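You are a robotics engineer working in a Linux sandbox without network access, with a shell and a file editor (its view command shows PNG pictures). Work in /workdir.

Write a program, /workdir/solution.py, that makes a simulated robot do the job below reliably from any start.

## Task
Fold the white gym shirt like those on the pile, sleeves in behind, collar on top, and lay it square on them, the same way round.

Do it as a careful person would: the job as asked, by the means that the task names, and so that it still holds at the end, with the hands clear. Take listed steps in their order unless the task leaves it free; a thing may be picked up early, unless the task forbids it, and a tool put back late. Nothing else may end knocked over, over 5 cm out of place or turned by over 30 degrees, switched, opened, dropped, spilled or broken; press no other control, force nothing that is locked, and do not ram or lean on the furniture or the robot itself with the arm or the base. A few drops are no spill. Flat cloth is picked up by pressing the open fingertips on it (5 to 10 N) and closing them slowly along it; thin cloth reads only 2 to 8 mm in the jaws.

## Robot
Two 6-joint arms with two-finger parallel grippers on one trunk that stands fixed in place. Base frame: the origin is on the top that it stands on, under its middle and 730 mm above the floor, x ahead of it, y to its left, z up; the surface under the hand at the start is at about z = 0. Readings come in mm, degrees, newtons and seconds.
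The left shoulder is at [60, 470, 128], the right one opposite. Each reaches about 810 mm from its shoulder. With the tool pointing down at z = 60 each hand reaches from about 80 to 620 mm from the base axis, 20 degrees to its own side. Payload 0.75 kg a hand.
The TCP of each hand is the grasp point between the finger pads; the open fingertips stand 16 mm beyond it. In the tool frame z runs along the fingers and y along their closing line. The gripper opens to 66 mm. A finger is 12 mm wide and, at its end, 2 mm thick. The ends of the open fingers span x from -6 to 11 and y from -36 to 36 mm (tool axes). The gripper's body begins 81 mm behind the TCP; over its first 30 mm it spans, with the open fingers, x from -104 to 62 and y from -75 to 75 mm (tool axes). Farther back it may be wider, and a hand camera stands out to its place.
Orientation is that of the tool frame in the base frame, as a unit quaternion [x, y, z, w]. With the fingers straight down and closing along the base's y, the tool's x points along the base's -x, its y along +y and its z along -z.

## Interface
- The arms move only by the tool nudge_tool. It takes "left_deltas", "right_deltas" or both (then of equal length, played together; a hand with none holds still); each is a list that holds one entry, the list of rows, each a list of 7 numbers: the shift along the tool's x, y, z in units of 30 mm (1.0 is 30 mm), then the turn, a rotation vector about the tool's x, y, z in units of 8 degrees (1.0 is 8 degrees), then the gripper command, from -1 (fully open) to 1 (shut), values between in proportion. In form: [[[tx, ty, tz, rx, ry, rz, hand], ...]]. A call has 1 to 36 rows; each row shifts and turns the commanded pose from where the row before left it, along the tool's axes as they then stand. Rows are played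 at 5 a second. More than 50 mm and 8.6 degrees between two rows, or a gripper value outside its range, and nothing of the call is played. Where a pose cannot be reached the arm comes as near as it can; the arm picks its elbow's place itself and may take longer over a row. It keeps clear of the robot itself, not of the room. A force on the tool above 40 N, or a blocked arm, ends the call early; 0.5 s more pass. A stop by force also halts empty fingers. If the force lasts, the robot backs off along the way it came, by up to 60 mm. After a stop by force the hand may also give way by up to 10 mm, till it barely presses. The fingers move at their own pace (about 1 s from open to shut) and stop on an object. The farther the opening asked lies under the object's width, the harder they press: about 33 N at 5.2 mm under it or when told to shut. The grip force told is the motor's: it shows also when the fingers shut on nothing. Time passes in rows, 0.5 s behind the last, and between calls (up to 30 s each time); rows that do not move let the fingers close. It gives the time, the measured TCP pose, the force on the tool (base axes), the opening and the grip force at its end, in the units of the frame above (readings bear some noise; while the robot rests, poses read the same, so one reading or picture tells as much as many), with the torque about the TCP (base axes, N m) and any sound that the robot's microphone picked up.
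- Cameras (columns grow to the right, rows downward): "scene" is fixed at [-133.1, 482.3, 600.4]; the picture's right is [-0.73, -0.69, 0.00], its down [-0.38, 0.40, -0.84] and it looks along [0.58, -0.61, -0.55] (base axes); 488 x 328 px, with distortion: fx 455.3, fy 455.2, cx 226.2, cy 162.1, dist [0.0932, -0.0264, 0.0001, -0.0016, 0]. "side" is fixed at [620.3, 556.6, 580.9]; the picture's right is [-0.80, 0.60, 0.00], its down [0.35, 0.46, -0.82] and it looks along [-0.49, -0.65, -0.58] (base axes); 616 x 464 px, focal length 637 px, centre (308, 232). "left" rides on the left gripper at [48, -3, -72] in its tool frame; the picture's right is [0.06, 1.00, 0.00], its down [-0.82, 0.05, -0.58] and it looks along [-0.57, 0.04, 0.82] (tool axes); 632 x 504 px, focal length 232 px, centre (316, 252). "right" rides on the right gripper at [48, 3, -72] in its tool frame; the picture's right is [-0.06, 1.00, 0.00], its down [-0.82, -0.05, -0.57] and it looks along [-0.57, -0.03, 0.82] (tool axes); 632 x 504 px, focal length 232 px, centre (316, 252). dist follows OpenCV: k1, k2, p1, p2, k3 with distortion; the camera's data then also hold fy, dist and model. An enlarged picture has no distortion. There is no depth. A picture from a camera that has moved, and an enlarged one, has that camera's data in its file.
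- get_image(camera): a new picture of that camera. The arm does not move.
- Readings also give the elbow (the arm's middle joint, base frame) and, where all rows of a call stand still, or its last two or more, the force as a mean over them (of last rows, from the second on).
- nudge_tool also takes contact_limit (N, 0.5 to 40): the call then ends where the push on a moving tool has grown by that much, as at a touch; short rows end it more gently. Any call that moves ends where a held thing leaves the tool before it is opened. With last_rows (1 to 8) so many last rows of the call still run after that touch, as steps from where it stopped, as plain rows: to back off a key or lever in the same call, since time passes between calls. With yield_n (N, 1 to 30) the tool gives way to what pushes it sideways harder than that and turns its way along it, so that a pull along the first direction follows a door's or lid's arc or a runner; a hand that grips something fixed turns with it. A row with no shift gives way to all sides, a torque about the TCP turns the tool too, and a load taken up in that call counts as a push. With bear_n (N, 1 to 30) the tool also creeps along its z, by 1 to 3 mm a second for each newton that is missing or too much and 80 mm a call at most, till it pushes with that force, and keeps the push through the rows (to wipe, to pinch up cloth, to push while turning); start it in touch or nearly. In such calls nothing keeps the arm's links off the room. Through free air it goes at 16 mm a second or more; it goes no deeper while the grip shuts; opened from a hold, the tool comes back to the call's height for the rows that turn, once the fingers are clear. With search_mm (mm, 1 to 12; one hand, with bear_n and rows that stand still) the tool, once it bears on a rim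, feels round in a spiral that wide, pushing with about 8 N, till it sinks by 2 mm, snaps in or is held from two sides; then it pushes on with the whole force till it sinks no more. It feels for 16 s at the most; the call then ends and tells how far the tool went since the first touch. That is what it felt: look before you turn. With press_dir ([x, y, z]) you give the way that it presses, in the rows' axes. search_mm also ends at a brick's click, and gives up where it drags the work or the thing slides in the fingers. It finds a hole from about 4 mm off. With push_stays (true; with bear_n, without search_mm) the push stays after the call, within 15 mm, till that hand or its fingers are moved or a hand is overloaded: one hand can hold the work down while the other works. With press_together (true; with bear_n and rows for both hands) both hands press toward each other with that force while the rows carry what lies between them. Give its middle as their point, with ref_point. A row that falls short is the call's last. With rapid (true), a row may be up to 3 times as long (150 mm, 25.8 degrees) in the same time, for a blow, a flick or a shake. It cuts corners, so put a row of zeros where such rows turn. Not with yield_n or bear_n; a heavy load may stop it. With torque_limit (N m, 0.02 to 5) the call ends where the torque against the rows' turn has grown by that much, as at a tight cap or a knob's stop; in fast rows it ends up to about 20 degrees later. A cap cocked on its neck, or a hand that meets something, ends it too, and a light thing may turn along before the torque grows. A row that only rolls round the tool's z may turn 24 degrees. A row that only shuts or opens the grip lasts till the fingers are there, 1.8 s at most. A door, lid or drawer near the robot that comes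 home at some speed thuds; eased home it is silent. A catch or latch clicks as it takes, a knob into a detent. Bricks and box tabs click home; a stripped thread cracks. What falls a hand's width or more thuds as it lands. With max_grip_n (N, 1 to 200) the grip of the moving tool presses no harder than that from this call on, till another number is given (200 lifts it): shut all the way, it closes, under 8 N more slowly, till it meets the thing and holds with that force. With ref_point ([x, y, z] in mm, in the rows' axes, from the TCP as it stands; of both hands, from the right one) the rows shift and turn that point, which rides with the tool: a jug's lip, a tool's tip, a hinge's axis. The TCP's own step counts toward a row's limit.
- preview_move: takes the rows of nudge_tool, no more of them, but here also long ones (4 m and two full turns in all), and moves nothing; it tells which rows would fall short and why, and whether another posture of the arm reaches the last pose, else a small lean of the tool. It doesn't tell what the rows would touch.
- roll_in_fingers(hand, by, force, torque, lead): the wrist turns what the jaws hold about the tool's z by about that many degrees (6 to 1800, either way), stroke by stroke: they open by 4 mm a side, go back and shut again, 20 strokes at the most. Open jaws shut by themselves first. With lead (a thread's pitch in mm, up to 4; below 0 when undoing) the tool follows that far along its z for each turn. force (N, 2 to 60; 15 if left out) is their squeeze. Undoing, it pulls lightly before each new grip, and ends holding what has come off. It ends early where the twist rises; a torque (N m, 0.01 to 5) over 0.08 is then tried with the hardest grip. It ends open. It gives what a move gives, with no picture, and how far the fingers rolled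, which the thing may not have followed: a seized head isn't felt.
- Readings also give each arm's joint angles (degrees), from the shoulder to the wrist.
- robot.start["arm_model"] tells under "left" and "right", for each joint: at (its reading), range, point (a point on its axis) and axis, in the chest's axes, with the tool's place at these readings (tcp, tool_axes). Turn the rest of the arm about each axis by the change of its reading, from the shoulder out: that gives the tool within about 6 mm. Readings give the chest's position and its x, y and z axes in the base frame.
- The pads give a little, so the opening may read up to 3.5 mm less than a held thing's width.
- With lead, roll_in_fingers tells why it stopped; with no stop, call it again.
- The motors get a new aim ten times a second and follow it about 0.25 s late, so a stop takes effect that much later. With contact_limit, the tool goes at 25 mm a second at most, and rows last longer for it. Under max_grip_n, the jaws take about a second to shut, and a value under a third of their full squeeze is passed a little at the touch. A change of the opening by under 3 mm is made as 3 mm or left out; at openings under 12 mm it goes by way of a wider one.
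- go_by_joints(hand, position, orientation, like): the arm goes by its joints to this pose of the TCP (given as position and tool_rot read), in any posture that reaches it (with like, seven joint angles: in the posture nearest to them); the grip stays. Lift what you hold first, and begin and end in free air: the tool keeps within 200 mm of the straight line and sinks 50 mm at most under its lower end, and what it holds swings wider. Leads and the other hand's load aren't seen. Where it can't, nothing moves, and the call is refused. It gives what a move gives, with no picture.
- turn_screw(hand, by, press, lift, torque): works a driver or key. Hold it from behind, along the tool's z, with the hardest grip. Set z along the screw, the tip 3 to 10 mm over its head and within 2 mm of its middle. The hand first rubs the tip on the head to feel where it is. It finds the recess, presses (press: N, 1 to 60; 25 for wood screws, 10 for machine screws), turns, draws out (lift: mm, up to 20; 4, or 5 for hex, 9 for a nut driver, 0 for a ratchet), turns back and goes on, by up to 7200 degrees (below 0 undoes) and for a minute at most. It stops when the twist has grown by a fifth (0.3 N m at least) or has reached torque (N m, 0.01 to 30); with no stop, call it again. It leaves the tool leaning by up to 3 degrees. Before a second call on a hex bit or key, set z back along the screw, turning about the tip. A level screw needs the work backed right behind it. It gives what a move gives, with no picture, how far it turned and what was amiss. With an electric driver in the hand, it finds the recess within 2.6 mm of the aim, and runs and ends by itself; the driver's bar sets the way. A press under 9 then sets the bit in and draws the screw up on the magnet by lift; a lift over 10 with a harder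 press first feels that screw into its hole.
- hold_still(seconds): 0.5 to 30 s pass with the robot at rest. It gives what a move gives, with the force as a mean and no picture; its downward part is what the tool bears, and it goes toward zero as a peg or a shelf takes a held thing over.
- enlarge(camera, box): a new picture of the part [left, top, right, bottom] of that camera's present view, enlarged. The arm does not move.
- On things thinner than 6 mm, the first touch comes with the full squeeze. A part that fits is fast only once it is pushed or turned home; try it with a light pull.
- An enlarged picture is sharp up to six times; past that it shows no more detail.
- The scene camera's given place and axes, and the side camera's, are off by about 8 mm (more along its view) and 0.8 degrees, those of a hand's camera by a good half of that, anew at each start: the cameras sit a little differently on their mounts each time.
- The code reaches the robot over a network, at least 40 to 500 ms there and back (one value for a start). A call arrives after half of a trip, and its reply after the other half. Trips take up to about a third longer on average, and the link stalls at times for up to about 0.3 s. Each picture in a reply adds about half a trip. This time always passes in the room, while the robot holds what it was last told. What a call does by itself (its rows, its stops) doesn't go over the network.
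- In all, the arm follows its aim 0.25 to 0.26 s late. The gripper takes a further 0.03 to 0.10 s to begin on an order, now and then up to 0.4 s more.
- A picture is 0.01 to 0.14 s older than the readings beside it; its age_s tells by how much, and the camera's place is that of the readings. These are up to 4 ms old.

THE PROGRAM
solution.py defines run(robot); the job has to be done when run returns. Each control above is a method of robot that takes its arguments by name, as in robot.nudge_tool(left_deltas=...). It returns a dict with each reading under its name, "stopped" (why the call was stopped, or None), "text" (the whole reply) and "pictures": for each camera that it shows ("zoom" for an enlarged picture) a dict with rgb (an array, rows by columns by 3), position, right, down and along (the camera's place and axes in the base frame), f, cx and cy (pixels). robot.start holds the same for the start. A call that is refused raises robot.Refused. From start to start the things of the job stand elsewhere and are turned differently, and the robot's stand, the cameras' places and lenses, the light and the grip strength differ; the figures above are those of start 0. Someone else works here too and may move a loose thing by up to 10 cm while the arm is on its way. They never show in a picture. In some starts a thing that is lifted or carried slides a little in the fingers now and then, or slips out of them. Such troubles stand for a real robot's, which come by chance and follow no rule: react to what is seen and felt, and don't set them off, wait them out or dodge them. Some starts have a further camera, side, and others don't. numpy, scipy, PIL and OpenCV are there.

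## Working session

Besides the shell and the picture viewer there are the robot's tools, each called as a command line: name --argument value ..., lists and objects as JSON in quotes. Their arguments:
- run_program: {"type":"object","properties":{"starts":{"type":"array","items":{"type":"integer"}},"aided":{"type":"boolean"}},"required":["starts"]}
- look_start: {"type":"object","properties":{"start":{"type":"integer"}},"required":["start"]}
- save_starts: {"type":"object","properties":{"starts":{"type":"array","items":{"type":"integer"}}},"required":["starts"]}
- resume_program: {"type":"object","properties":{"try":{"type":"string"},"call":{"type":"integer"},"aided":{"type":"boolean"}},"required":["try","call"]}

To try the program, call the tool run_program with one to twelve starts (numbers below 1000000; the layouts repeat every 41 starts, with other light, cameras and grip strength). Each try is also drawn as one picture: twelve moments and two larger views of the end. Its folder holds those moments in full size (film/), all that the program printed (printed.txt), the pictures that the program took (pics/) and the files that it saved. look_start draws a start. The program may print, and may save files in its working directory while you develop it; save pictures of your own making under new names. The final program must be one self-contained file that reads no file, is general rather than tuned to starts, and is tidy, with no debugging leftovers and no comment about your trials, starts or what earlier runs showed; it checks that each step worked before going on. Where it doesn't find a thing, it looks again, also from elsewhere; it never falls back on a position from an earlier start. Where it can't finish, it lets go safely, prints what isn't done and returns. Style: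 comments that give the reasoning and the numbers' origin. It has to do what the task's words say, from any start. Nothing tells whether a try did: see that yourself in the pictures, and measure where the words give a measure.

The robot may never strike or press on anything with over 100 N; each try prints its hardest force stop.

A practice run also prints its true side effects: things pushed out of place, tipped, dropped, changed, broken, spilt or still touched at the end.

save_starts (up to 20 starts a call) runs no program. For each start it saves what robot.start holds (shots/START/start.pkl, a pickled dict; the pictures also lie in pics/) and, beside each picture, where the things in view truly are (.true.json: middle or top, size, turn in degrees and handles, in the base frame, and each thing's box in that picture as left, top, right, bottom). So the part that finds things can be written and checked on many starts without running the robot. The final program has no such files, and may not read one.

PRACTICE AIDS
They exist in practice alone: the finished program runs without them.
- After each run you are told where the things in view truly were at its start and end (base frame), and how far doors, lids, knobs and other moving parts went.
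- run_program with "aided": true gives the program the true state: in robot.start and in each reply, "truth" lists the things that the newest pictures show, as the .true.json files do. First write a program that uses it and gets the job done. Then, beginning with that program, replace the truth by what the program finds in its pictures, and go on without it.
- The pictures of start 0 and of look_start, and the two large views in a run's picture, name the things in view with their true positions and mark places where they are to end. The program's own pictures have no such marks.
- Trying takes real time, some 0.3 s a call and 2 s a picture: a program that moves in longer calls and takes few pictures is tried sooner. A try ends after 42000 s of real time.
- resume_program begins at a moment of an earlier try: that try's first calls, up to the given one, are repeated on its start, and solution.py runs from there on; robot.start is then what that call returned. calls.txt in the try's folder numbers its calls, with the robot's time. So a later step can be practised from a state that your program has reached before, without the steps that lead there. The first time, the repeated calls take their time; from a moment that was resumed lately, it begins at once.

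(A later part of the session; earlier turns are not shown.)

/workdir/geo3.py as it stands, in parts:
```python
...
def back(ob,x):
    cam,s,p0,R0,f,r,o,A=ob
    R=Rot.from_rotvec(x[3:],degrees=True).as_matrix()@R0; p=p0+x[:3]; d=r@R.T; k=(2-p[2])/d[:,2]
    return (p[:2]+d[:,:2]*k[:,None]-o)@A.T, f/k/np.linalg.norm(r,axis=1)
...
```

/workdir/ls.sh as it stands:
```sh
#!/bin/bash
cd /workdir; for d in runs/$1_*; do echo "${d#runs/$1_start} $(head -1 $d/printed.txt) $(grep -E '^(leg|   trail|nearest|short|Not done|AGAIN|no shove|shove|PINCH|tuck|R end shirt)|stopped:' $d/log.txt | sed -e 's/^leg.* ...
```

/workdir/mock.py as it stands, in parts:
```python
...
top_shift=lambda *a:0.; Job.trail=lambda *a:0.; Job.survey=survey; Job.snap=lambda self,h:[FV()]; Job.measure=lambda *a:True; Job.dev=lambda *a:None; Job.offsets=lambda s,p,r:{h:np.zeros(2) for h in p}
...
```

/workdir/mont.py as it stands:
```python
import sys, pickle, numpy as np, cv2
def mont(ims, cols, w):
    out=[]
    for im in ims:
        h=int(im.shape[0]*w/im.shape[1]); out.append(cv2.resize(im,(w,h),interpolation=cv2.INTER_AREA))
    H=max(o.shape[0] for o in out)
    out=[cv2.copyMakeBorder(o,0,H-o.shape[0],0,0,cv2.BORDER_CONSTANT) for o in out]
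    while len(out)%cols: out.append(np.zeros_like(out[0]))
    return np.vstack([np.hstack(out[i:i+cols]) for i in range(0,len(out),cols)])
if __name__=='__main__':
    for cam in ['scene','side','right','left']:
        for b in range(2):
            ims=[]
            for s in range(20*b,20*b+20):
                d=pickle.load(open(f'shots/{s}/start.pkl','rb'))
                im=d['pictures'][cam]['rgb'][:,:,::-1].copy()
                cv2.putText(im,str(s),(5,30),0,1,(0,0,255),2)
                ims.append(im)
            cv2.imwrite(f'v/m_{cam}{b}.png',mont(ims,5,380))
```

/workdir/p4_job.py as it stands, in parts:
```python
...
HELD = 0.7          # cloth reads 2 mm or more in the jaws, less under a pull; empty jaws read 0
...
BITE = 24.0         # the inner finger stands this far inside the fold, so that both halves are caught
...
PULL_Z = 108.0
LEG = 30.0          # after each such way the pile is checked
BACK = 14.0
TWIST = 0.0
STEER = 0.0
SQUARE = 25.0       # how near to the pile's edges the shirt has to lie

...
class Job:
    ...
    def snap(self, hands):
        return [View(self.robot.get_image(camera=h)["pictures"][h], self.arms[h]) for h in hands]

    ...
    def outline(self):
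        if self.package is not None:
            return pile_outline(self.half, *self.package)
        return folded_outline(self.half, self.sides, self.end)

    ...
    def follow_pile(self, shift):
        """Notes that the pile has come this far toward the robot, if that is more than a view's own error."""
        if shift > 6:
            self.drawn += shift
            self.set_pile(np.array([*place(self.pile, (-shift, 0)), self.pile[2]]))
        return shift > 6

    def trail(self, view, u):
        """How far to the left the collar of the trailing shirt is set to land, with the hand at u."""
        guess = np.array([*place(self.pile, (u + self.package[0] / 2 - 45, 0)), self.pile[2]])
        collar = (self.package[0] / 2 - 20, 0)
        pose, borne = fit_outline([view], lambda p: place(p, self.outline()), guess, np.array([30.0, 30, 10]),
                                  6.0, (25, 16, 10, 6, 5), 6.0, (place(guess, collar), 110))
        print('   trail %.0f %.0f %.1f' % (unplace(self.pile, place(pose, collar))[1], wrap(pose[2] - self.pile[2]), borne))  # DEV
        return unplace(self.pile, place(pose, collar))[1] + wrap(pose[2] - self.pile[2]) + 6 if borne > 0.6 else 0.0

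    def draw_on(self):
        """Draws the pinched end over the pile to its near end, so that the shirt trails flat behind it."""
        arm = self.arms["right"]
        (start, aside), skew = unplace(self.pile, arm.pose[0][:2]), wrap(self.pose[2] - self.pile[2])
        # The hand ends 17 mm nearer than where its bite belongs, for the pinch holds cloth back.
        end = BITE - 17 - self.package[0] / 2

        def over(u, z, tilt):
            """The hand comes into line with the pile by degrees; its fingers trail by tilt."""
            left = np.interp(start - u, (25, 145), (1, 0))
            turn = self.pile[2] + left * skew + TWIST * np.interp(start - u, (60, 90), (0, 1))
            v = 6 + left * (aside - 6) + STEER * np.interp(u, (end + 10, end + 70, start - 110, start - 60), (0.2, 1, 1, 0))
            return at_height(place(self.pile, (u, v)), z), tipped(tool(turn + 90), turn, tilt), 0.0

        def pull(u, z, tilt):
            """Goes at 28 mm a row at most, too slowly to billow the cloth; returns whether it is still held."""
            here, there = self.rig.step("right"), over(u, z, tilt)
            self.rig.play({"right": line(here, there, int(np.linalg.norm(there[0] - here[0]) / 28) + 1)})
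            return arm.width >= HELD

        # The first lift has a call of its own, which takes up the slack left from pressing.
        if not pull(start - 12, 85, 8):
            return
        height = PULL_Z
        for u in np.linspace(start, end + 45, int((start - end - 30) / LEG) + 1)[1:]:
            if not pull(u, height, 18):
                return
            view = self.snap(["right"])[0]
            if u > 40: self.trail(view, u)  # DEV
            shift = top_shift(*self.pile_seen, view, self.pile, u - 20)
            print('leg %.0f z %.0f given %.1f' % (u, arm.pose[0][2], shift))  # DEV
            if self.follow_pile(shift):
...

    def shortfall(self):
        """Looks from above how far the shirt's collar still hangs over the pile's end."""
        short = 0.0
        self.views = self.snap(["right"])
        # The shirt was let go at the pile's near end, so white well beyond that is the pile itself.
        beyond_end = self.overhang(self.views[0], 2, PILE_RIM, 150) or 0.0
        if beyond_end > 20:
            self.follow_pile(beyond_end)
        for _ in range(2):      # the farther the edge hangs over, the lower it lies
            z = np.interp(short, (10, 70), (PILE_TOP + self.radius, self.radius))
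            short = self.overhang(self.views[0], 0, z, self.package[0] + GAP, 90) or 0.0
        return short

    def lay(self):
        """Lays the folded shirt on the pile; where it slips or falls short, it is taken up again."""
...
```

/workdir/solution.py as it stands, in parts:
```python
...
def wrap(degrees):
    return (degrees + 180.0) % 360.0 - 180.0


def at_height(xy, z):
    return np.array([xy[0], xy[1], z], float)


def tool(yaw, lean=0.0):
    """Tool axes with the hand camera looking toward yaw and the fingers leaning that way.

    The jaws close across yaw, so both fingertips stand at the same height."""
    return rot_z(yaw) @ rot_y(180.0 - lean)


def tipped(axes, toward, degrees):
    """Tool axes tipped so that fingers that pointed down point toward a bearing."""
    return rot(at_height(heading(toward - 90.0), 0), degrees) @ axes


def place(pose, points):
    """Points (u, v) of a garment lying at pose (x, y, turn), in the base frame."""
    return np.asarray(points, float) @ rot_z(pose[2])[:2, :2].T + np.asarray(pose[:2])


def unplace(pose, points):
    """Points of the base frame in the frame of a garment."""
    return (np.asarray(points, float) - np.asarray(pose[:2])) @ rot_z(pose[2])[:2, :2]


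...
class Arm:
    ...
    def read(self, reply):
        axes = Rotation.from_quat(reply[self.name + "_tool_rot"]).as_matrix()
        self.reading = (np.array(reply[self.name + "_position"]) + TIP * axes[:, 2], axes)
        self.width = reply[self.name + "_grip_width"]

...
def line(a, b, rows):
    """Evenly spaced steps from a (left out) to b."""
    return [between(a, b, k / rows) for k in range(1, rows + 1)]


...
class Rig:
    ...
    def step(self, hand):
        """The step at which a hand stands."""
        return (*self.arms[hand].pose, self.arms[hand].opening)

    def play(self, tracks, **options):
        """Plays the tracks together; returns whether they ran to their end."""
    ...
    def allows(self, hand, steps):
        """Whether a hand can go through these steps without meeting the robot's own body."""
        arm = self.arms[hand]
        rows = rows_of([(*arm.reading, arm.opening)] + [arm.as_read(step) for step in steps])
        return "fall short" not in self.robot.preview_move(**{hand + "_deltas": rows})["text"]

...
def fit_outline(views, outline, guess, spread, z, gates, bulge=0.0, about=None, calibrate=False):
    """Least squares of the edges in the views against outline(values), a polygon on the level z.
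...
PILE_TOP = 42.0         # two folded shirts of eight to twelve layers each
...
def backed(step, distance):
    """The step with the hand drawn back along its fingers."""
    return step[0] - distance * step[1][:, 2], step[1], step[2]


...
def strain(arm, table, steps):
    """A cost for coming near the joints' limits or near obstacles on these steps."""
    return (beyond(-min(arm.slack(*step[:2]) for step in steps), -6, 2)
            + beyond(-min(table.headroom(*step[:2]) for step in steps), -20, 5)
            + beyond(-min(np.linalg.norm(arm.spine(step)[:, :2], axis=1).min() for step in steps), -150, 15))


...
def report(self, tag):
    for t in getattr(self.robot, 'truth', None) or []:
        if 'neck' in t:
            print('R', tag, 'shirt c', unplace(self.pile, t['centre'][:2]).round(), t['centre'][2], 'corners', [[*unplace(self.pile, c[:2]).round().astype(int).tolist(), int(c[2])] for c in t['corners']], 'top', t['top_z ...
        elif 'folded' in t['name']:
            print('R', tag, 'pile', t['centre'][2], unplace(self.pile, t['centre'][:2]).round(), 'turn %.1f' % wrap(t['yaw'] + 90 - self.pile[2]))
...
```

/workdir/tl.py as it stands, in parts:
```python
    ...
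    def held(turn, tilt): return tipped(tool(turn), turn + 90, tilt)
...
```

```bash
cd /workdir && ./ls.sh 044 | cut -c1-600; cat lg.py; grep -n -A60 "R beside shirt" runs/044_start53579/log.txt | cut -c1-230 | head -110
```

```text
112366 TWIST=-15. 3 3.5|3.2 3.8|3.8 4.5|3.5|t-8 -4 1|-5|t-6 -3 0.9|-3|t-7 -1 1|-2|t-15 -6 0.8|-1|-1|0|0|2|0 0|short -4|c [-6. -7.] 54 [[-91 85 64] [-114 -73 45] [89 -106 53] [110 59 51]] top 80 neck [97. -4.] 43|
199707 TWIST=-15. 1.9 4.6|1.9|2.2|3.2 3.5|4.1 2.7|3.2|t-6 -6 0.7|-4|t6 -2 1|-2|t-0 -1 1|-1|-1|1|0|2|0 0|short 1.1|c [-15. -3.] 54 [[-111 87 54] [-124 -77 47] [88 -106 55] [99 81 47]] top 75 neck [100. -23.] 43|
355583 STEER=-25. 3 4.2|3.8 2.8|2.2 3.5|3.8|t8 5 0.7|-4|t9 3 0.8|-3|t-6 3 0.8|-2|t-4 3 0.7|-2|-1|-2|-1|1|0 0|short 0|c [-11. -16.] 53 [[-103 81 51] [-118 -92 43] [86 -109 56] [97 73 59]] top 76 neck [ 99. -12.] 43|Not done: leaving it square on the pile and what follows it: it reaches 25 mm past an edge of the pile|
4709 TWIST=15. 3 3.5|3 3|4.3 4.1|3.5|t4 7 0.9|-4|t5 6 0.9|-2|t13 2 0.9|-3|t16 6 0.8|-2|-3|0|2|0 0|short 8.3|c [-3. 10.] 54 [[83 114 50] [-110 88 46] [-88 -83 57] [110 -68 62]] top 78 neck [100. 29.] 45|Not done: leaving it square on the pile and what follows it: it reaches 28 mm past an edge of the pile|
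503581  2.8 3.8|3 3.5|3.1 3.1|3.4|t-9 -2 0.8|-6|t-6 -1 0.8|-4|t1 1 0.9|-3|t3 0 0.8|-3|-2|-1|-1|2|0 0|short 12|c [-10. 6.] 52 [[-114 93 49] [-111 -78 54] [105 -84 56] [102 100 54]] top 74 neck [114. 3.] 42|
505439 pass 2.9 4.7|2.9 3.2|3.2 3.6|3.6|t-16 -6 0.8|-2|t-14 -5 0.8|-1|t-13 -5 0.8|0|0|1|0|3|-12 0|short 1.8|c [-14. -1.] 53 [[-115 89 50] [-121 -85 55] [88 -103 47] [93 88 52]] top 74 neck [102. -11.] 43|
53579 pass 1.9 4.3|2.2|2.9 4.3|3.6 3.6|3.6|t-2 1 0.8|-4|t-4 -1 0.8|-2|t-2 -1 0.7|-1|-1|-1|2|11|0 0|short 50.1|0|0|4.3|3|0 0|short -3.8|no shove|c [-4. 9.] 55 [[83 109 50] [-114 79 48] [-85 -85 54] [96 -72 52]] top 89 neck [88. 8.] 48|
629648  2.5 3.2|2.9 3.6|4.4 4.2|3.6|t-5 1 1|-5|t-7 -1 1|-4|t-9 -2 1|-3|-2|-2|0|2|0 0|short 4.3|c [-9. -1.] 54 [[-102 87 62] [-114 -74 58] [85 -104 59] [85 97 42]] top 78 neck [105. -12.] 43|
635908 STEER=-25. 2.5 3.7|3.5 3.9|4.1 4.4|3.7|t-8 -1 1|-5|t-9 -2 1|-3|t-10 2 1|-2|t-17 4 1|-3|-2|-2|0|2|0 0|short 1.2|c [-15. -24.] 52 [[-100 78 62] [-127 -91 62] [70 -137 38] [106 48 59]] top 74 neck [ 96. -51.] 43|Not done: leaving it square on the pile and what follows it: it reaches 33 mm past an edge of the pile|
655741 STEER=25. 2.7 3.2|3.4 3.2|4.2 4.6|3.6|t-6 2 0.9|-2|t-7 1 0.9|0|t-4 -6 0.9|0|0|0|0|5|0 0|short 6.9|c [-6. 22.] 54 [[82 126 50] [-119 94 60] [-88 -73 64] [107 -66 55]] top 80 neck [101. 27.] 43|Not done: leaving it square on the pile and what follows it: it reaches 34 mm past an edge of the pile|
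775007 TWIST=15. 2.9 4.2|2.6 3.7|1.8 3.7|4.8|2.9|t1 -1 1|-3|t1 -1 1|0|t2 -1 1|0|t10 2 0.9|0|1|0|3|5|0 0|short 11.6|c [-11. 17.] 52 [[-122 95 46] [-104 -78 55] [111 -55 50] [92 120 53]] top 72 neck [112. 38.] 39|Not done: leaving it square on the pile and what follows it: it reaches 29 mm past an edge of the pile|
792035 STEER=25. 2.6 3.5|2.9 3.5|3.5 3.7|3.7|t3 1 1|-3|t4 1 1|-1|t14 -1 0.9|-1|t14 -0 0.8|0|1|0|2|3|0 0|short 11.1|c [-12. 25.] 52 [[73 135 54] [-128 95 52] [-96 -75 64] [108 -43 56]] top 78 neck [97. 59.] 43|Not done: leaving it square on the pile and what follows it: it reaches 43 mm past an edge of the pile|
# lg.py RUN a+b z : the legs of the pull, rectified in the pile's frame
import sys,pickle,glob
exec(''.join(open(f).read() for f in ('p1_core.py','p2_vision.py')))
from mont import mont
ims=[]; sel=eval(sys.argv[4])
for s in sys.argv[2].split('+'):
    st,err,pics=pickle.load(open(f'runs/{sys.argv[1]}_start{s}/views.pkl','rb')); arm=Arm('right',st); arm.errors=err['right']
    R=[p for p in pics if p[1]=='right']
    for i in sel:
        n,cam,p,J,T=R[i]; rgb=cv2.imdecode(p['rgb'],1); v=View(dict(p,rgb=rgb),arm)
        g=np.stack(np.meshgrid(np.arange(380,-160,-1.5),np.arange(160,-160,-1.5),indexing='ij'),-1)
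        im=v.sample(rgb,np.dstack([place(R[sel[0]][3]['pile'],g),np.full(g.shape[:2],float(sys.argv[3]))]))
        im=np.clip(im*235./np.percentile(im,97),0,255).astype(np.uint8)[...,::-1].copy()
        for vv in (-94,0,94): cv2.line(im,(int((160-vv)/1.5),0),(int((160-vv)/1.5),400),(0,200,0),1)
        cv2.putText(im,f'{s}:{n}',(3,14),0,0.5,(0,255,255),1); ims.append(im)
cv2.imwrite('v/show.png',mont(ims,len(sel),214))
239:R beside shirt c [246.   6.] 11.0 corners [[347, 106, 1], [142, 89, 25], [152, -84, 20], [364, -75, 1]] top 37.0 neck [361.  15.] 2.0
240-R beside pile 31.0 [-0.  2.] turn 0.6
241-R beside pile 10.0 [13. -0.] turn -1.4
242-  #97 nudge_tool rows=8 {} t=142.4 (+2.4) wall=2527
243-      r tip [ 436.7 -273.3   81.1] err [0.6 4.  4.1] rot [0.3 0.1 0.3] F [0.8 0.9 2.3] w 35.8
244-  #98 pic right [[605, -203, 9], [612, -270, 8], [564, -193, 9], [564, -295, 14]] [643.0, -231.0, 2.0] 37.0
245-   hover right [-1.4  3.3] 0.83
246-  #99 nudge_tool rows=3 {} t=143.7 (+1.3) wall=2534
247-      r tip [ 435.7 -277.2   21.8] err [ 0.3  0.2 -0.2] rot [ 0.3 -0.1  0.4] F [1.5 1.4 2.6] w 35.8
248-  #100 nudge_tool rows=5 {'bear_n': 7.0} t=145.3 (+1.6) wall=2581
249-      r tip [ 435.4 -277.4    5.4] err [ -0.2  -0.2 -16.4] rot [ 0.1 -0.1  0. ] F [1.4 0.9 3.1] w 35.8
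250-  #101 nudge_tool rows=6 {'bear_n': 7.0} t=147.1 (+1.8) wall=2669
251-      r tip [ 452.4 -273.5    1. ] err [-0.6  0.2 -4.3] rot [-0.1 -0.2 -0. ] F [-7.2 -2.8 10.2] w 3.6
252-PINCH {'right': 3.6}
253-  #102 nudge_tool rows=4 {} t=148.5 (+1.4) wall=2733
254-      r tip [ 442.9 -277.1   66.2] err [  2.6  -1.8 -18.9] rot [-1.1  2.1 -0.1] F [ 6.3  3.2 -1.9] w 3.6
255-  #103 nudge_tool rows=2 {} t=149.5 (+1.0) wall=2771
256-      r tip [ 418.3 -279.4  109.6] err [-2.7 -1.7  1.6] rot [ 0.1 -0.1 -0.4] F [5.1 3.5 0.1] w 3.6
257-  #104 pic right [[539, -223, 9], [542, -291, 8], [500, -211, 9], [494, -311, 16]] [578.0, -254.0, 2.0] 120.0
258-   trail -2 1 0.8
259-leg 134 z 110 given -4.0
260-  #105 nudge_tool rows=2 {} t=150.7 (+1.2) wall=2820
261-      r tip [ 390.  -280.6  108.5] err [0.6 0.5 0.5] rot [-0.  -0.5  0.4] F [ 5.3  3.  -0.2] w 3.6
262-  #106 pic right [[518, -229, 9], [518, -297, 8], [478, -215, 9], [469, -315, 16]] [555.0, -261.0, 2.0] 119.0
263-   trail -4 -1 0.8
264-leg 103 z 109 given -2.0
265-  #107 nudge_tool rows=2 {} t=151.8 (+1.1) wall=2872
266-      r tip [ 358.8 -282.4  108.3] err [1.  2.  0.3] rot [ 0.1 -0.1  0.1] F [ 5.6  3.1 -1.1] w 3.6
267-  #108 pic right [[496, -231, 9], [497, -298, 8], [457, -218, 9], [449, -318, 18]] [533.0, -263.0, 2.0] 119.0
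268-   trail -2 -1 0.7
269-leg 71 z 108 given -1.0
270-  #109 nudge_tool rows=2 {} t=153.0 (+1.2) wall=2925
271-      r tip [ 326.4 -287.8  109.3] err [ 0.2 -0.2  1.3] rot [ 0.1 -0.3 -0.2] F [ 5.2  2.1 -0.8] w 3.6
272-  #110 pic right [[472, -234, 9], [474, -301, 7], [434, -221, 10], [431, -322, 29]] [510.0, -266.0, 2.0] 119.0
273-leg 39 z 109 given -1.0
274-  #111 nudge_tool rows=2 {} t=154.2 (+1.2) wall=2983
275-      r tip [ 295.3 -291.7  108.9] err [ 0.6 -0.2  0.9] rot [-0.2 -0.2  0.3] F [ 4.6  3.6 -1.1] w 3.6
276-  #112 pic right [[446, -237, 10], [450, -302, 7], [412, -223, 22], [414, -323, 49]] [478.0, -270.0, 2.0] 119.0
277-leg 7 z 109 given -1.0
278-  #113 nudge_tool rows=2 {} t=155.3 (+1.1) wall=3058
279-      r tip [ 264.  -296.9  108.4] err [ 0.8 -0.8  0.4] rot [-0.1 -0.2 -0. ] F [ 3.8  4.3 -0.2] w 3.6
280-  #114 pic right [[420, -237, 12], [429, -304, 16], [393, -223, 46], [387, -326, 56]] [439.0, -273.0, 2.0] 118.0
281-leg -24 z 108 given 2.0
282-  #115 nudge_tool rows=2 {} t=156.4 (+1.1) wall=3120
283-      r tip [ 231.7 -299.6  109.6] err [-0.2  1.1  1.6] rot [ 0.  -0.3 -0.2] F [ 4.1  3.8 -0.4] w 3.6
284-  #116 pic right [[404, -242, 33], [409, -311, 39], [368, -229, 54], [354, -330, 56]] [420.0, -281.0, 19.0] 119.0
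285-leg -56 z 110 given 11.0
286-R pull shirt c [47.  2.] 66.0 corners [[153, 86, 50], [-47, 87, 85], [-45, -76, 85], [154, -76, 63]] top 119.0 neck [144.  -2.] 19.0
287-R pull pile 31.0 [2. 2.] turn -0.4
288-R pull pile 10.0 [23. -0.] turn -1.4
289-  #117 preview_move rows=2 {} t=0.0 (+-156.4) wall=3133
290-nearest -101.12385336934113 0 0
291-  #118 nudge_tool rows=3 {} t=157.9 (+1.5) wall=3191
292-      r tip [ 176.8 -305.1   67.7] err [0.2 3.7 5.8] rot [ 1.5 -1.5  0.1] F [0.2 0.6 1.9] w 3.6
293-  #119 nudge_tool rows=1 {} t=158.7 (+0.8) wall=3219
294-      r tip [ 184.1 -311.5   49.8] err [-6.1 -4.7 -4.4] rot [-1.   1.1  0.3] F [-3.2 -1.5  0.6] w 3.6
295-  #120 nudge_tool rows=10 {} t=161.7 (+3.0) wall=3273
296-      r tip [ 276.4 -292.9  287.4] err [ 0.5 -2.7 -2.6] rot [ 0.3  0.3 -0.7] F [-2.9 -3.  -3.6] w 66.0
297-  #121 pic right [[359, -238, 36], [367, -304, 46], [321, -227, 54], [312, -329, 55]] [375.0, -275.0, 24.0] 82.0
298-overhang 0 40 [13.7 24.4 41.9]
299-overhang 0 38 [20.5 31.5 50.1]
```

```bash
cd /workdir && for d in runs/044_*; do echo $d; grep -E "^R (pull|laid) (shirt|pile 31)|^nearest" $d/log.txt | cut -c1-200 | head -5; done
```

```text
runs/044_start112366
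R pull shirt c [29. -8.] 65.0 corners [[-45, 87, 90], [-86, -53, 59], [117, -112, 46], [145, 58, 49]] top 121.0 neck [124.  -8.] 36.0
R pull pile 31.0 [4. 2.] turn 0.9
nearest -101.26437095493178 0 0
R laid shirt c [-6. -7.] 54.0 corners [[-91, 85, 64], [-114, -73, 45], [89, -106, 53], [110, 59, 51]] top 80.0 neck [97. -4.] 43.0
R laid pile 31.0 [4. 2.] turn 0.9
runs/044_start199707
R pull shirt c [20. -6.] 63.0 corners [[-79, 75, 80], [-91, -73, 62], [121, -105, 45], [127, 83, 40]] top 121.0 neck [117. -21.] 23.0
R pull pile 31.0 [-5. -1.] turn 1.1
nearest -105.36359788926548 0 0
R laid shirt c [-15.  -3.] 54.0 corners [[-111, 87, 54], [-124, -77, 47], [88, -106, 55], [99, 81, 47]] top 75.0 neck [100. -23.] 43.0
R laid pile 31.0 [-5. -1.] turn 1.1
runs/044_start355583
R pull shirt c [ 25. -22.] 63.0 corners [[-72, 64, 73], [-74, -100, 76], [121, -114, 39], [127, 71, 52]] top 118.0 neck [126. -13.] 30.0
R pull pile 31.0 [-6. -3.] turn 0.1
nearest -101.66909456912535 0 0
R laid shirt c [-11. -16.] 53.0 corners [[-103, 81, 51], [-118, -92, 43], [86, -109, 56], [97, 73, 59]] top 76.0 neck [ 99. -12.] 43.0
R laid pile 31.0 [-6. -3.] turn 0.1
runs/044_start4709
R pull shirt c [32.  9.] 65.0 corners [[113, 112, 40], [-77, 77, 72], [-50, -80, 80], [140, -73, 50]] top 123.0 neck [128.  27.] 34.0
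R pull pile 31.0 [-3. -1.] turn -0.1
nearest -98.33432321005851 0 0
R laid shirt c [-3. 10.] 54.0 corners [[83, 114, 50], [-110, 88, 46], [-88, -83, 57], [110, -68, 62]] top 78.0 neck [100.  29.] 45.0
R laid pile 31.0 [-3. -1.] turn -0.1
runs/044_start503581
R pull shirt c [25.  1.] 62.0 corners [[-83, 76, 72], [-70, -82, 72], [138, -83, 40], [129, 98, 46]] top 118.0 neck [126.   2.] 20.0
R pull pile 31.0 [-1. -3.] turn -0.3
nearest -106.89970475146283 0 0
R laid shirt c [-10.   6.] 52.0 corners [[-114, 93, 49], [-111, -78, 54], [105, -84, 56], [102, 100, 54]] top 74.0 neck [114.   3.] 42.0
R laid pile 31.0 [-1. -3.] turn -0.3
runs/044_start505439
R pull shirt c [23. -2.] 63.0 corners [[-81, 75, 66], [-86, -79, 76], [120, -102, 40], [129, 85, 49]] top 121.0 neck [119. -10.] 24.0
R pull pile 31.0 [-4. -2.] turn 0.5
nearest -105.8791479038898 -12 0
R laid shirt c [-14.  -1.] 53.0 corners [[-115, 89, 50], [-121, -85, 55], [88, -103, 47], [93, 88, 52]] top 74.0 neck [102. -11.] 43.0
R laid pile 31.0 [-4. -2.] turn 0.5
runs/044_start53579
R pull shirt c [47.  2.] 66.0 corners [[153, 86, 50], [-47, 87, 85], [-45, -76, 85], [154, -76, 63]] top 119.0 neck [144.  -2.] 19.0
R pull pile 31.0 [2. 2.] turn -0.4
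nearest -101.12385336934113 0 0
R laid shirt c [35.  9.] 53.0 corners [[136, 99, 52], [-71, 84, 60], [-55, -81, 57], [148, -67, 67]] top 82.0 neck [132.  11.] 24.0
R laid pile 31.0 [-2. -1.] turn 7.6
runs/044_start629648
R pull shirt c [28. -4.] 63.0 corners [[-64, 78, 72], [-72, -76, 86], [120, -106, 52], [141, 69, 55]] top 116.0 neck [133. -11.] 31.0
R pull pile 31.0 [-5. -1.] turn 0.5
nearest -102.25880184859848 0 0
R laid shirt c [-9. -1.] 54.0 corners [[-102, 87, 62], [-114, -74, 58], [85, -104, 59], [85, 97, 42]] top 78.0 neck [105. -12.] 43.0
R laid pile 31.0 [-5. -1.] turn 0.5
runs/044_start635908
R pull shirt c [ 19. -29.] 62.0 corners [[-67, 66, 80], [-89, -90, 76], [102, -138, 31], [132, 49, 54]] top 121.0 neck [116. -48.] 28.0
R pull pile 31.0 [-6. -2.] turn -0.1
nearest -101.89039879934889 0 0
R laid shirt c [-15. -24.] 52.0 corners [[-100, 78, 62], [-127, -91, 62], [70, -137, 38], [106, 48, 59]] top 74.0 neck [ 96. -51.] 43.0
R laid pile 31.0 [-6. -2.] turn -0.1
runs/044_start655741
R pull shirt c [29. 26.] 64.0 corners [[121, 120, 42], [-73, 106, 84], [-56, -59, 87], [131, -69, 52]] top 118.0 neck [126.  23.] 33.0
R pull pile 31.0 [-6.  3.] turn 2.1
nearest -100.23039720249679 0 0
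R laid shirt c [-6. 22.] 54.0 corners [[82, 126, 50], [-119, 94, 60], [-88, -73, 64], [107, -66, 55]] top 80.0 neck [101.  27.] 43.0
R laid pile 31.0 [-6.  2.] turn 2.1
runs/044_start775007
R pull shirt c [23. 16.] 61.0 corners [[-89, 79, 61], [-66, -75, 84], [140, -55, 43], [120, 120, 39]] top 120.0 neck [126.  35.] 19.0
R pull pile 31.0 [-7.  3.] turn 0.6
nearest -105.91124616522382 0 0
R laid shirt c [-11.  17.] 52.0 corners [[-122, 95, 46], [-104, -78, 55], [111, -55, 50], [92, 120, 53]] top 72.0 neck [112.  38.] 39.0
R laid pile 31.0 [-7.  3.] turn 0.6
runs/044_start792035
R pull shirt c [20. 29.] 62.0 corners [[107, 134, 47], [-90, 95, 68], [-66, -63, 85], [133, -44, 49]] top 118.0 neck [124.  56.] 31.0
R pull pile 31.0 [-10.   1.] turn 0.6
nearest -101.54903974220804 0 0
R laid shirt c [-12.  25.] 52.0 corners [[73, 135, 54], [-128, 95, 52], [-96, -75, 64], [108, -43, 56]] top 78.0 neck [97. 59.] 43.0
R laid pile 31.0 [-10.   1.] turn 0.6
```

```bash
cd /workdir && cat rb.py; echo ---; cat t_a.py; echo ---; cat tx.sh; echo ---; cat ty.sh; echo ---; cat rw.py; echo; sed -n 85,100p runs/044_start53579/calls.txt; sed -n 225,243p runs/044_start53579/log.txt | cut -c1-200; ls runs/044_start53579 runs/040_start40007
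```

```text
# rb.py script.py RUN:START:CALL ...  -> solution.py that resumes with the job's state (that of the next picture) and runs test(job, start)
import sys,pickle,zlib,base64,os
parts=('p1_core.py','p2_vision.py','p3_plan.py','p4_job.py')
src=''.join(open(f).read() for f in parts); exec(src)
states={}
for a in sys.argv[2:]:
    run,s,n=a.split(':'); cache=f'v/st_{run}_{s}_{n}.pkl'
    if not os.path.exists(cache):
        st,err,pics=pickle.load(open(f'runs/{run}_start{s}/views.pkl','rb'))
        arms={h:Arm(h,st) for h in HANDS}
        for h in HANDS: arms[h].errors=err[h]
        views=[View(dict(p[2],rgb=cv2.imdecode(p[2]['rgb'],1)),arms[p[1]]) for p in pics[:12]]
        table=Table(views,[a.shoulder for a in arms.values()])
        J=[p for p in pics if p[0]>int(n)][0][3]; key=[p for p in pics if p[0]==int(n)][0][2]['position']
        st={k:v for k,v in st.items() if k not in('truth','text')}; st['pictures']={k:{a:(b.tolist() if hasattr(b,'tolist') else b) for a,b in p.items() if a!='rgb'} for k,p in st['pictures'].items()}
        pickle.dump((key,st,err,J,table.fixed,table.top,table.far),open(cache,'wb'))
    states[int(s)]=pickle.load(open(cache,'rb'))
blob=base64.b64encode(zlib.compress(pickle.dumps(states))).decode()
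src+=f'''
import pickle,zlib,base64
STATE=pickle.loads(zlib.decompress(base64.b64decode({blob!r})))
{open(sys.argv[1]).read()}
def run(robot):
    here=next(iter(robot.start['pictures'].values()))['position']
    s=min(STATE,key=lambda k:np.linalg.norm(STATE[k][0]-here)); _,st,err,J,fixed,top,far=STATE[s]; print('state',s)
    for p in st['pictures'].values():
        for k in ('position','right','down','along'): p[k]=np.array(p[k])
    robot.start=st; job=Job(robot); robot.job=job
    r=robot.hold_still(seconds=0.5)
    for h,a in job.arms.items(): a.errors=err[h]; a.read(r); a.opening=0.0 if a.width<12 else min(round(a.width),OPEN)
    for k,v in J.items(): setattr(job,k,v)
    job.table=Table.__new__(Table); job.table.fixed=fixed; job.table.top=top; job.table.far=far
    job.set_pile(job.pile)
    try: test(job,s)
    except Trouble as t: print('Not done:',t)
'''+open('dev.py').read().replace("pickle.dump((robot.start,","pickle.dump((spy.start,")
open('solution.py','w').write(src)
---
def test(job, s):
    self = job; arm = self.arms['right']; P = dict(bite=24, pace=28, adapt=0, back=18, endu=17, zend=(62, 54), tilt=18, ztop=85); P.update(X)
    globals()['BITE'] = P['bite']; self.pile0 = self.pile.copy()
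    self.take_end(False)
    (start, aside), skew = unplace(self.pile, arm.pose[0][:2]), wrap(self.pose[2] - self.pile[2])
    rim, end = self.size[0] / 2, BITE - P['endu'] - self.package[0] / 2
    def over(u, z, tilt):
        left = np.interp(start - u, (25, 145), (1, 0)); turn = self.pile[2] + left * skew
        return at_height(place(self.pile, (u, 6 + left * (aside - 6))), z), tipped(tool(turn + 90), turn, tilt), 0.0
    def pull(*corners):
        track = [self.rig.step("right")]
        for corner in corners: track += line(track[-1], corner, int(np.linalg.norm(corner[0] - track[-1][0]) / P['pace']) + 1)
        self.rig.play({"right": track[1:]})
    def see(tag):
        v = self.snap(['right'])[0]; g = self.overhang(v, 2, PILE_RIM, 70) or 0.0
        print('TIP', unplace(self.pile0, arm.pose[0][:2]), '%.0f' % arm.pose[0][2], 'given %.1f' % g); keep, self.pile = self.pile, self.pile0; self.report(tag); self.pile = keep
        return g
    pull(over(start - 12, P['ztop'], 8)); raised = 0
    for k, leg in enumerate(P['path']):
        pull(*[over(eval(u, dict(s=start, r=rim, e=end)), z + raised, P['tilt']) for u, z in leg]); g = see('leg%d' % k)
        if g > 7:
            self.drawn += g; self.set_pile(np.array([*place(self.pile, (-g, 0)), self.pile[2]])); raised = min(raised + P['adapt'], 60)
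    for tilt, short in [(0, 0)] + [(-12, short) for short in range(0, 41, 8)]:
        tried = over(end + short - 6, 58, tilt)
        if strain(arm, self.table, [tried]) < 2 and self.rig.allows("right", [tried, backed(tried, 45)]): break
    print('nearest', end, tilt, short)
    pull(over(end + short, P['zend'][0], tilt))
    if P['back'] is not None: pull(over(end + short + P['back'], P['zend'][1], tilt))
    self.rig.travel({"right": self.over_pile()}, 140, self.release(["right"], 30.0))
    self.snap(['right']); self.pile = self.pile0; self.report('end')
---
#!/bin/bash
# tx.sh 'dict(...)' [script] [states]
cd /workdir; (echo "X=$1; print(X)"; cat ${2:-t_a.py}) > t_.py; python3 rb.py t_.py ${3:-039:40007:90 039:211732:93}
---
#!/bin/bash
cd /workdir; for d in $(ls -d runs/0* | tail -$1); do echo $d $(cat $d/printed.txt | head -1); grep -E "^TIP|^R end shirt|^R .* pile|PINCH|END|Trace|Error|stopped|AGAIN|Not done|nearest" $d/log.txt | sed -e 's/  */ /g' -e 's/^R [a-z0-9]* pile [0-9.]* /P/' | cut -c1-180 | tr '\n' '|' | sed -e 's/|TIP/\nTIP/g' -e 's/|R end/\nR end/'; echo; done
---
# rw.py dir:sel,sel dir:sel ... cols -> rectified top views on the pile from any runs
import sys,pickle,glob
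exec(''.join(open(f).read() for f in ('p1_core.py','p2_vision.py')))
from mont import mont
ims=[]
for a in sys.argv[1:-1]:
    d,sel=a.split(':'); d=glob.glob(f'runs/{d}*')[0]
    st,err,pics=pickle.load(open(f'{d}/views.pkl','rb')); arm=Arm('right',st if 'arm_model' in st and 'right' in st['pictures'] else pickle.load(open(f"shots/{d.split('start')[1]}/start.pkl",'rb'))); arm.errors=err['right']
    for q in sel.split(','):
        n,cam,p,J,T=[p for p in pics if p[1]=='right'][int(q)]
        rgb=cv2.imdecode(p['rgb'],1); v=View(dict(p,rgb=rgb),arm)
        g=np.stack(np.meshgrid(np.arange(170,-170,-1.),np.arange(170,-170,-1.),indexing='ij'),-1)
        im=v.sample(rgb,np.dstack([place(J['pile'],g),np.full(g.shape[:2],58)]))
        im=np.clip(im*235./np.percentile(im,97),0,255)/255; im=(255*im**1.4).astype(np.uint8)[...,::-1].copy()
        cv2.rectangle(im,(170-94,170-114),(170+94,170+114),(0,200,0),1); cv2.putText(im,f'{d[5:]}:{n}',(3,14),0,0.5,(0,255,255),1); ims.append(im)
cv2.imwrite('v/show.png',mont(ims,int(sys.argv[-1]),340))

85 123.2 s nudge_tool
86 124.2 s nudge_tool
87 124.3 s get_image
88 127.2 s nudge_tool
89 127.3 s get_image
90 128.5 s nudge_tool
91 130.1 s nudge_tool
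92 133.5 s nudge_tool
93 136.3 s nudge_tool
94 136.4 s get_image
95 140.0 s nudge_tool
96 140.1 s get_image
97 142.4 s nudge_tool
98 142.4 s get_image
99 143.7 s nudge_tool
100 145.3 s nudge_tool
  #91 nudge_tool rows=5 {'bear_n': 4.0} t=130.1 (+1.6) wall=2300
      r tip [474.8  -4.4   8.9] err [ 4.8  6.  -7.8] rot [ 0.5 -0.4  0.1] F [-6.3 -7.1  4.4] w 57.8
  #92 nudge_tool rows=14 {'bear_n': 4.0} t=133.5 (+3.4) wall=2462
      r tip [ 518.8 -266.6    5.3] err [ 0.9  9.7 -3.5] rot [0.3 0.1 0.4] F [5.5 5.8 8.1] w 57.6
  #93 nudge_tool rows=11 {} t=136.3 (+2.8) wall=2512
      r tip [ 350.6 -305.3  247.3] err [ 1.2 -5.2 -2.7] rot [-0.6  1.1 -0.4] F [5.3 2.2 3.4] w 65.8
  #94 pic right [[605, -203, 9], [612, -270, 8], [564, -193, 9], [564, -295, 14]] [643.0, -231.0, 2.0] 37.0
measure [ 537.4 -272.3   11.4] [219.9 188.3] -> [ 536.7 -259.5   11.7  216.2  186.6] borne 0.97
  #95 nudge_tool rows=14 {} t=140.0 (+3.7) wall=2521
      r tip [ 284.3 -291.2  292.9] err [-2.4 -2.5  3. ] rot [ 0.3 -1.3 -0.5] F [-2.  -3.7 -3.9] w 65.8
  #96 pic right [[605, -203, 9], [612, -270, 8], [564, -193, 9], [564, -295, 14]] [643.0, -231.0, 2.0] 37.0
pile [ 288.1 -298.6    8.4] -> [ 288.3 -298.5    8.4]
lack -152.53561641530771
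beside [2.8 2.5] 3.36154178951179
R beside shirt c [246.   6.] 11.0 corners [[347, 106, 1], [142, 89, 25], [152, -84, 20], [364, -75, 1]] top 37.0 neck [361.  15.] 2.0
R beside pile 31.0 [-0.  2.] turn 0.6
R beside pile 10.0 [13. -0.] turn -1.4
  #97 nudge_tool rows=8 {} t=142.4 (+2.4) wall=2527
      r tip [ 436.7 -273.3   81.1] err [0.6 4.  4.1] rot [0.3 0.1 0.3] F [0.8 0.9 2.3] w 35.8
runs/040_start40007:
calls.txt
film
film.png
log.txt
pics
printed.txt
solution.py
views.pkl

runs/044_start53579:
calls.txt
film
film.png
log.txt
pics
printed.txt
solution.py
views.pkl
```

```bash
cd /workdir && cp p4_job.py old_p4_run044.py && python3 - <<'EOF'
s=open('p4_job.py').read()
a=s.index("    def trail(self, view, u):"); b=s.index("    def shortfall(self):")
new='''    def trail(self, view, u):
        """How far to the left the collar of the trailing shirt is set to land, with the hand at u; None if unseen."""
        guess = np.array([*place(self.pile, (u + self.package[0] / 2 - 45, 0)), self.pile[2]])
        collar = (self.package[0] / 2 - 20, 0)
        pose, borne = fit_outline([view], lambda p: place(p, self.outline()), guess, np.array([30.0, 30, 10]),
                                  6.0, (25, 16, 10, 6, 5), 6.0, (place(guess, collar), 110))
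        print('   trail %.0f %.0f %.1f' % (unplace(self.pile, place(pose, collar))[1], wrap(pose[2] - self.pile[2]), borne))  # DEV
        # Each degree that the tail is turned takes it about a mm further aside on its way up.
        return unplace(self.pile, place(pose, collar))[1] + wrap(pose[2] - self.pile[2]) + 6 if borne > 0.6 else None

    def draw_on(self):
        """Draws the pinched end over the pile to its near end, so that the shirt trails flat behind it."""
        arm = self.arms["right"]
        (start, aside), skew = unplace(self.pile, arm.pose[0][:2]), wrap(self.pose[2] - self.pile[2])
        twist, trails, height = 0.0, [], PULL_Z

        def over(u, z, tilt):
            """The hand comes into line with the pile by degrees; its fingers trail by tilt."""
            left = np.interp(start - u, (25, 145), (1, 0))
            turn = self.pile[2] + left * skew + twist
            return at_height(place(self.pile, (u, 6 + left * (aside - 6))), z), tipped(tool(turn + 90), turn, tilt), 0.0

        def pull(u, z, tilt):
            """Goes at 28 mm a row at most, too slowly to billow the cloth; returns whether it is still held."""
            here, there = self.rig.step("right"), over(u, z, tilt)
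            self.rig.play({"right": line(here, there, int(np.linalg.norm(there[0] - here[0]) / 28) + 1)})
            return arm.width >= HELD

        def nearest():
            """Where the hand ends: 17 mm nearer than its bite belongs, for the pinch holds cloth back.

            Close to the arm's own foot it has to lean away from that, or else stop short."""
            for tilt, short in [(0, 0)] + [(-12, short) for short in range(0, 41, 8)]:
                end = BITE - 17 - self.package[0] / 2 + short
                tried = over(end - 6, 58, tilt)
                if strain(arm, self.table, [tried]) < 2 and self.rig.allows("right", [tried, backed(tried, 45)]):
                    break
            print('nearest', end, tilt, short)  # DEV
            return end, tilt

        # The first lift has a call of its own, which takes up the slack left from pressing.
        u = start - 12
        if not pull(u, 85, 8):
            return
        end, tilt = nearest()
        for _ in range(12):
            if u < 30: height = max(height, END_Z)  # DEV
            # The last of the way is left for coming down, which takes up the slack of the raised end.
            ahead = u - end - SLACK * (height - 83)
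            if ahead < 8:
                break
            u -= ahead / max(round(ahead / LEG), 1)
            if not pull(u, height, np.interp(u - end, (15, 75), (tilt, 18))):
                return
            view = self.snap(["right"])[0]
            if 50 < u < start - 45:
                trails += [v for v in [self.trail(view, u)] if v is not None]
                twist = np.clip(-STEER * sum(trails) / max(len(trails), 1), -12, 12)
            shift = top_shift(*self.pile_seen, view, self.pile, u - 20)
            print('leg %.0f z %.0f tw %.0f given %.1f' % (u, arm.pose[0][2], twist, shift))  # DEV
            if self.follow_pile(shift):
                u, height = u + shift, min(height + 20, PULL_Z + 40)
                end, tilt = nearest()
        self.report('pull')  # DEV
        # Going back a little on the way down lays the pinched bit flat and does not move the rest.
        if pull(end, PILE_TOP + 20, tilt):
            pull(end + BACK, PILE_TOP + self.radius, tilt)

'''
s=s[:a]+new+s[b:]
s=s.replace("TWIST = 0.0\nSTEER = 0.0\n","SLACK = 0.6\nEND_Z = 0  # DEV\nSTEER = 0.5\n")
open('p4_job.py','w').write(s)
EOF
cat > t_a.py <<'EOF'
def test(job, s):
    self = job; globals().update(X); self.pile0 = self.pile.copy()
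    self.views = self.snap(['right']); self.pile_seen = (self.views[0], self.pile)
    self.line_up = lambda: None
    self.over0 = self.over_pile
    self.lay()
    self.pile = self.pile0; self.report('end')
EOF
./tx.sh 'dict(END_Z=0)' t_a.py 044:53579:96; python3 -c "import ast;ast.parse(open('/workdir/solution.py').read())"; cat mock.py | head -50
```

```text
# kinematic dry run of the job on surveyed layouts
import sys,pickle,time,io,contextlib
exec(''.join(open(f).read() for f in ('p1_core.py','p2_vision.py','p3_plan.py','p4_job.py')))
np.set_printoptions(precision=0,suppress=True,linewidth=200)
SV=pickle.load(open('v/survey.pkl','rb'))
import glob,json
for n in range(40):
    if n in SV: continue
    th={}
    for f in glob.glob(f'shots/{n}/pics/*.true.json'):
        for t in json.load(open(f))['things']: th[(t['name'],tuple(t['centre']))]=t
    t=[t for t in th.values() if 'neck' in t][0]; oc=np.array(t['own_corners'])[:,:2]; o=(oc[0]+oc[1])/2
    p=max((t for t in th.values() if t['name'].startswith('folded')),key=lambda t:t['centre'][2]); bk=[t for t in th.values() if 'basket' in t['name']][0]['centre']
    top=plan_mask(np.array([(-60,-560),(735,-560),(735,660),(-60,660.)])); fx=np.where(top,0,600.)
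    fx[plan_mask(np.array([(-100,-55),(100,-55),(100,55),(-100,55.)])+bk[:2])]=80; fx[np.linalg.norm(PLAN_POINTS,axis=2)<55]=600
    for y in (470,-470): fx[np.linalg.norm(PLAN_POINTS-(60,y),axis=2)<110]=80
    SV[n]=(np.r_[o,bearing((oc[2]+oc[3])/2-o)],T_SHIRT,np.r_[p['centre'][:2],p['yaw']+90],np.array([221,180.]),fx,top,None)
SVT=plan_mask(np.array([(-60,-560),(735,-560),(735,660),(-60,660.)]))[:,100].sum()
class Bot:
    class Refused(Exception): pass
    def __init__(s,st):
        s.start=dict(st); s.p={h:(np.array(st[h+'_position'],float),Rotation.from_quat(st[h+'_tool_rot']).as_matrix()) for h in HANDS}; s.t=0; s.arms={h:Arm(h,st) for h in HANDS}; s.job=None
    def preview_move(s,right_deltas):
        p,R=s.p['right']; bad=False; assert len(right_deltas[0])<=36
        for r in right_deltas[0]:
            r=np.array(r); p,R=(p+R@r[:3]*30,R@cv2.Rodrigues(np.radians(r[3:6]*8))[0]); t=p+16*R[:,2]
            o=t[:2]-(60,-470); d=np.linalg.norm(o); o=o/d; tilt=np.degrees(np.arcsin(R[:2,2]@o)); rad=min(abs(R[:2,1]@o)*1.3,1)
            lim=np.interp(t[2],(15,60),[rad*np.interp(tilt,(-20,-10,0,15,30),a)+(1-rad)*np.interp(tilt,(-20,-10,0,15,30),b) for a,b in (((147,158,169,205,229),(114,124,137,175,213)),((143,147,156,170,193),(118,118,123,131,157)))])
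            bad|=d<lim
        s.t+=.3
        return {'text':'fall short' if bad else 'ok'}
    def nudge_tool(s,**kw):
        rows={h:kw[h+'_deltas'][0] for h in HANDS if h+'_deltas' in kw}; n=len(next(iter(rows.values()))); assert n<=36 and all(len(r)==n for r in rows.values())
        sl={h:99 for h in HANDS}; gap=999; hg=999; head=999; post=999
        for k in range(n):
            for h,r in rows.items():
                r=np.array(r[k]); assert np.linalg.norm(r[:3])*30<=50*(1+2*('rapid' in kw)) and np.linalg.norm(r[3:6])*8<=8.6*(1+2*('rapid' in kw)),(h,k,r)
                p,R=s.p[h]; s.p[h]=(p+R@r[:3]*30,R@cv2.Rodrigues(np.radians(r[3:6]*8))[0])
            T={h:(s.p[h][0]+16*s.p[h][1][:,2],s.p[h][1]) for h in HANDS}
            for h in rows:
                sl[h]=min(sl[h],s.arms[h].slack(*T[h]))
                if s.job.table is not None: head=min(head,s.job.table.headroom(*T[h]))
                post=min(post,np.linalg.norm(s.arms[h].spine(T[h])[:,:2],axis=1).min())
            gap=min(gap,np.linalg.norm(s.arms['left'].spine(T['left'])[:,None]-s.arms['right'].spine(T['right']),axis=2).min()); hg=min(hg,hand_gap(T['left'],T['right']))
        s.t+=n*.2+.8
        bad=min(sl.values())<0 or gap<170 or hg<0 or head<-30 or post<110
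        if bad or V: print('   %s call rows %d slack %.0f %.0f gap %.0f handgap %.0f head %.0f post %.0f t=%.0f'%('!!' if bad else '  ',n,sl['left'],sl['right'],gap,hg,head,post,s.t))
        if 'bear_n' in kw:
            for h in rows: p,R=s.p[h]; s.p[h]=(p+R[:,2]*(p[2]+16*R[2,2]-2-abs(R[2,1])*max(0,(1-rows[h][-1][6])*16.5))/-R[2,2],R)
        o={'stopped':None,'text':''}
```

```bash
cd /workdir && ./tx.sh 'dict(END_Z=0)' t_a.py 044:53579:96 && ls -la solution.py
```

```text
-rw-r--r-- 1 agent agent 95282 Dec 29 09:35 solution.py
```

resume_program --try "044_start53579" --call 96 --aided true

```text
start 53579: the program ran to its end; ended at 165 s after 30 calls; force stops 0; side effects: none; picture: runs/045_start53579/film.png
truly, at the start (base frame, mm): white gym shirt middle [332.0, 103.0, 2.0], its own corners (two of the hem, then the upper outer ends) [[63.0, 8.0, 2.0], [156.0, 328.0, 2.0], [513.0, 314.0, 3.0], [372.0, -171.0, 3.0]], the middle of its top edge [527.0, 47.0, 2.0], 100% lying open; folded gym shirt middle [288.0, -297.0, 31.0], turned -81.0 degrees; folded gym shirt middle [301.0, -297.0, 10.0], turned -83.0 degrees; peg basket middle [362.0, 520.0, 35.0], turned -90.0 degrees
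truly, at the end (base frame, mm): white gym shirt middle [288.0, -297.0, 55.0], its own corners (two of the hem, then the upper outer ends) [[372.0, -248.0, 52.0], [377.0, -317.0, 49.0], [332.0, -237.0, 51.0], [321.0, -336.0, 56.0]], the middle of its top edge [400.0, -283.0, 42.0], 26% lying open; folded gym shirt middle [287.0, -297.0, 31.0], turned -81.0 degrees; peg basket middle [362.0, 520.0, 35.0], turned -90.0 degrees; folded gym shirt middle [301.0, -297.0, 10.0], turned -83.0 degrees
{'END_Z': 0}
```

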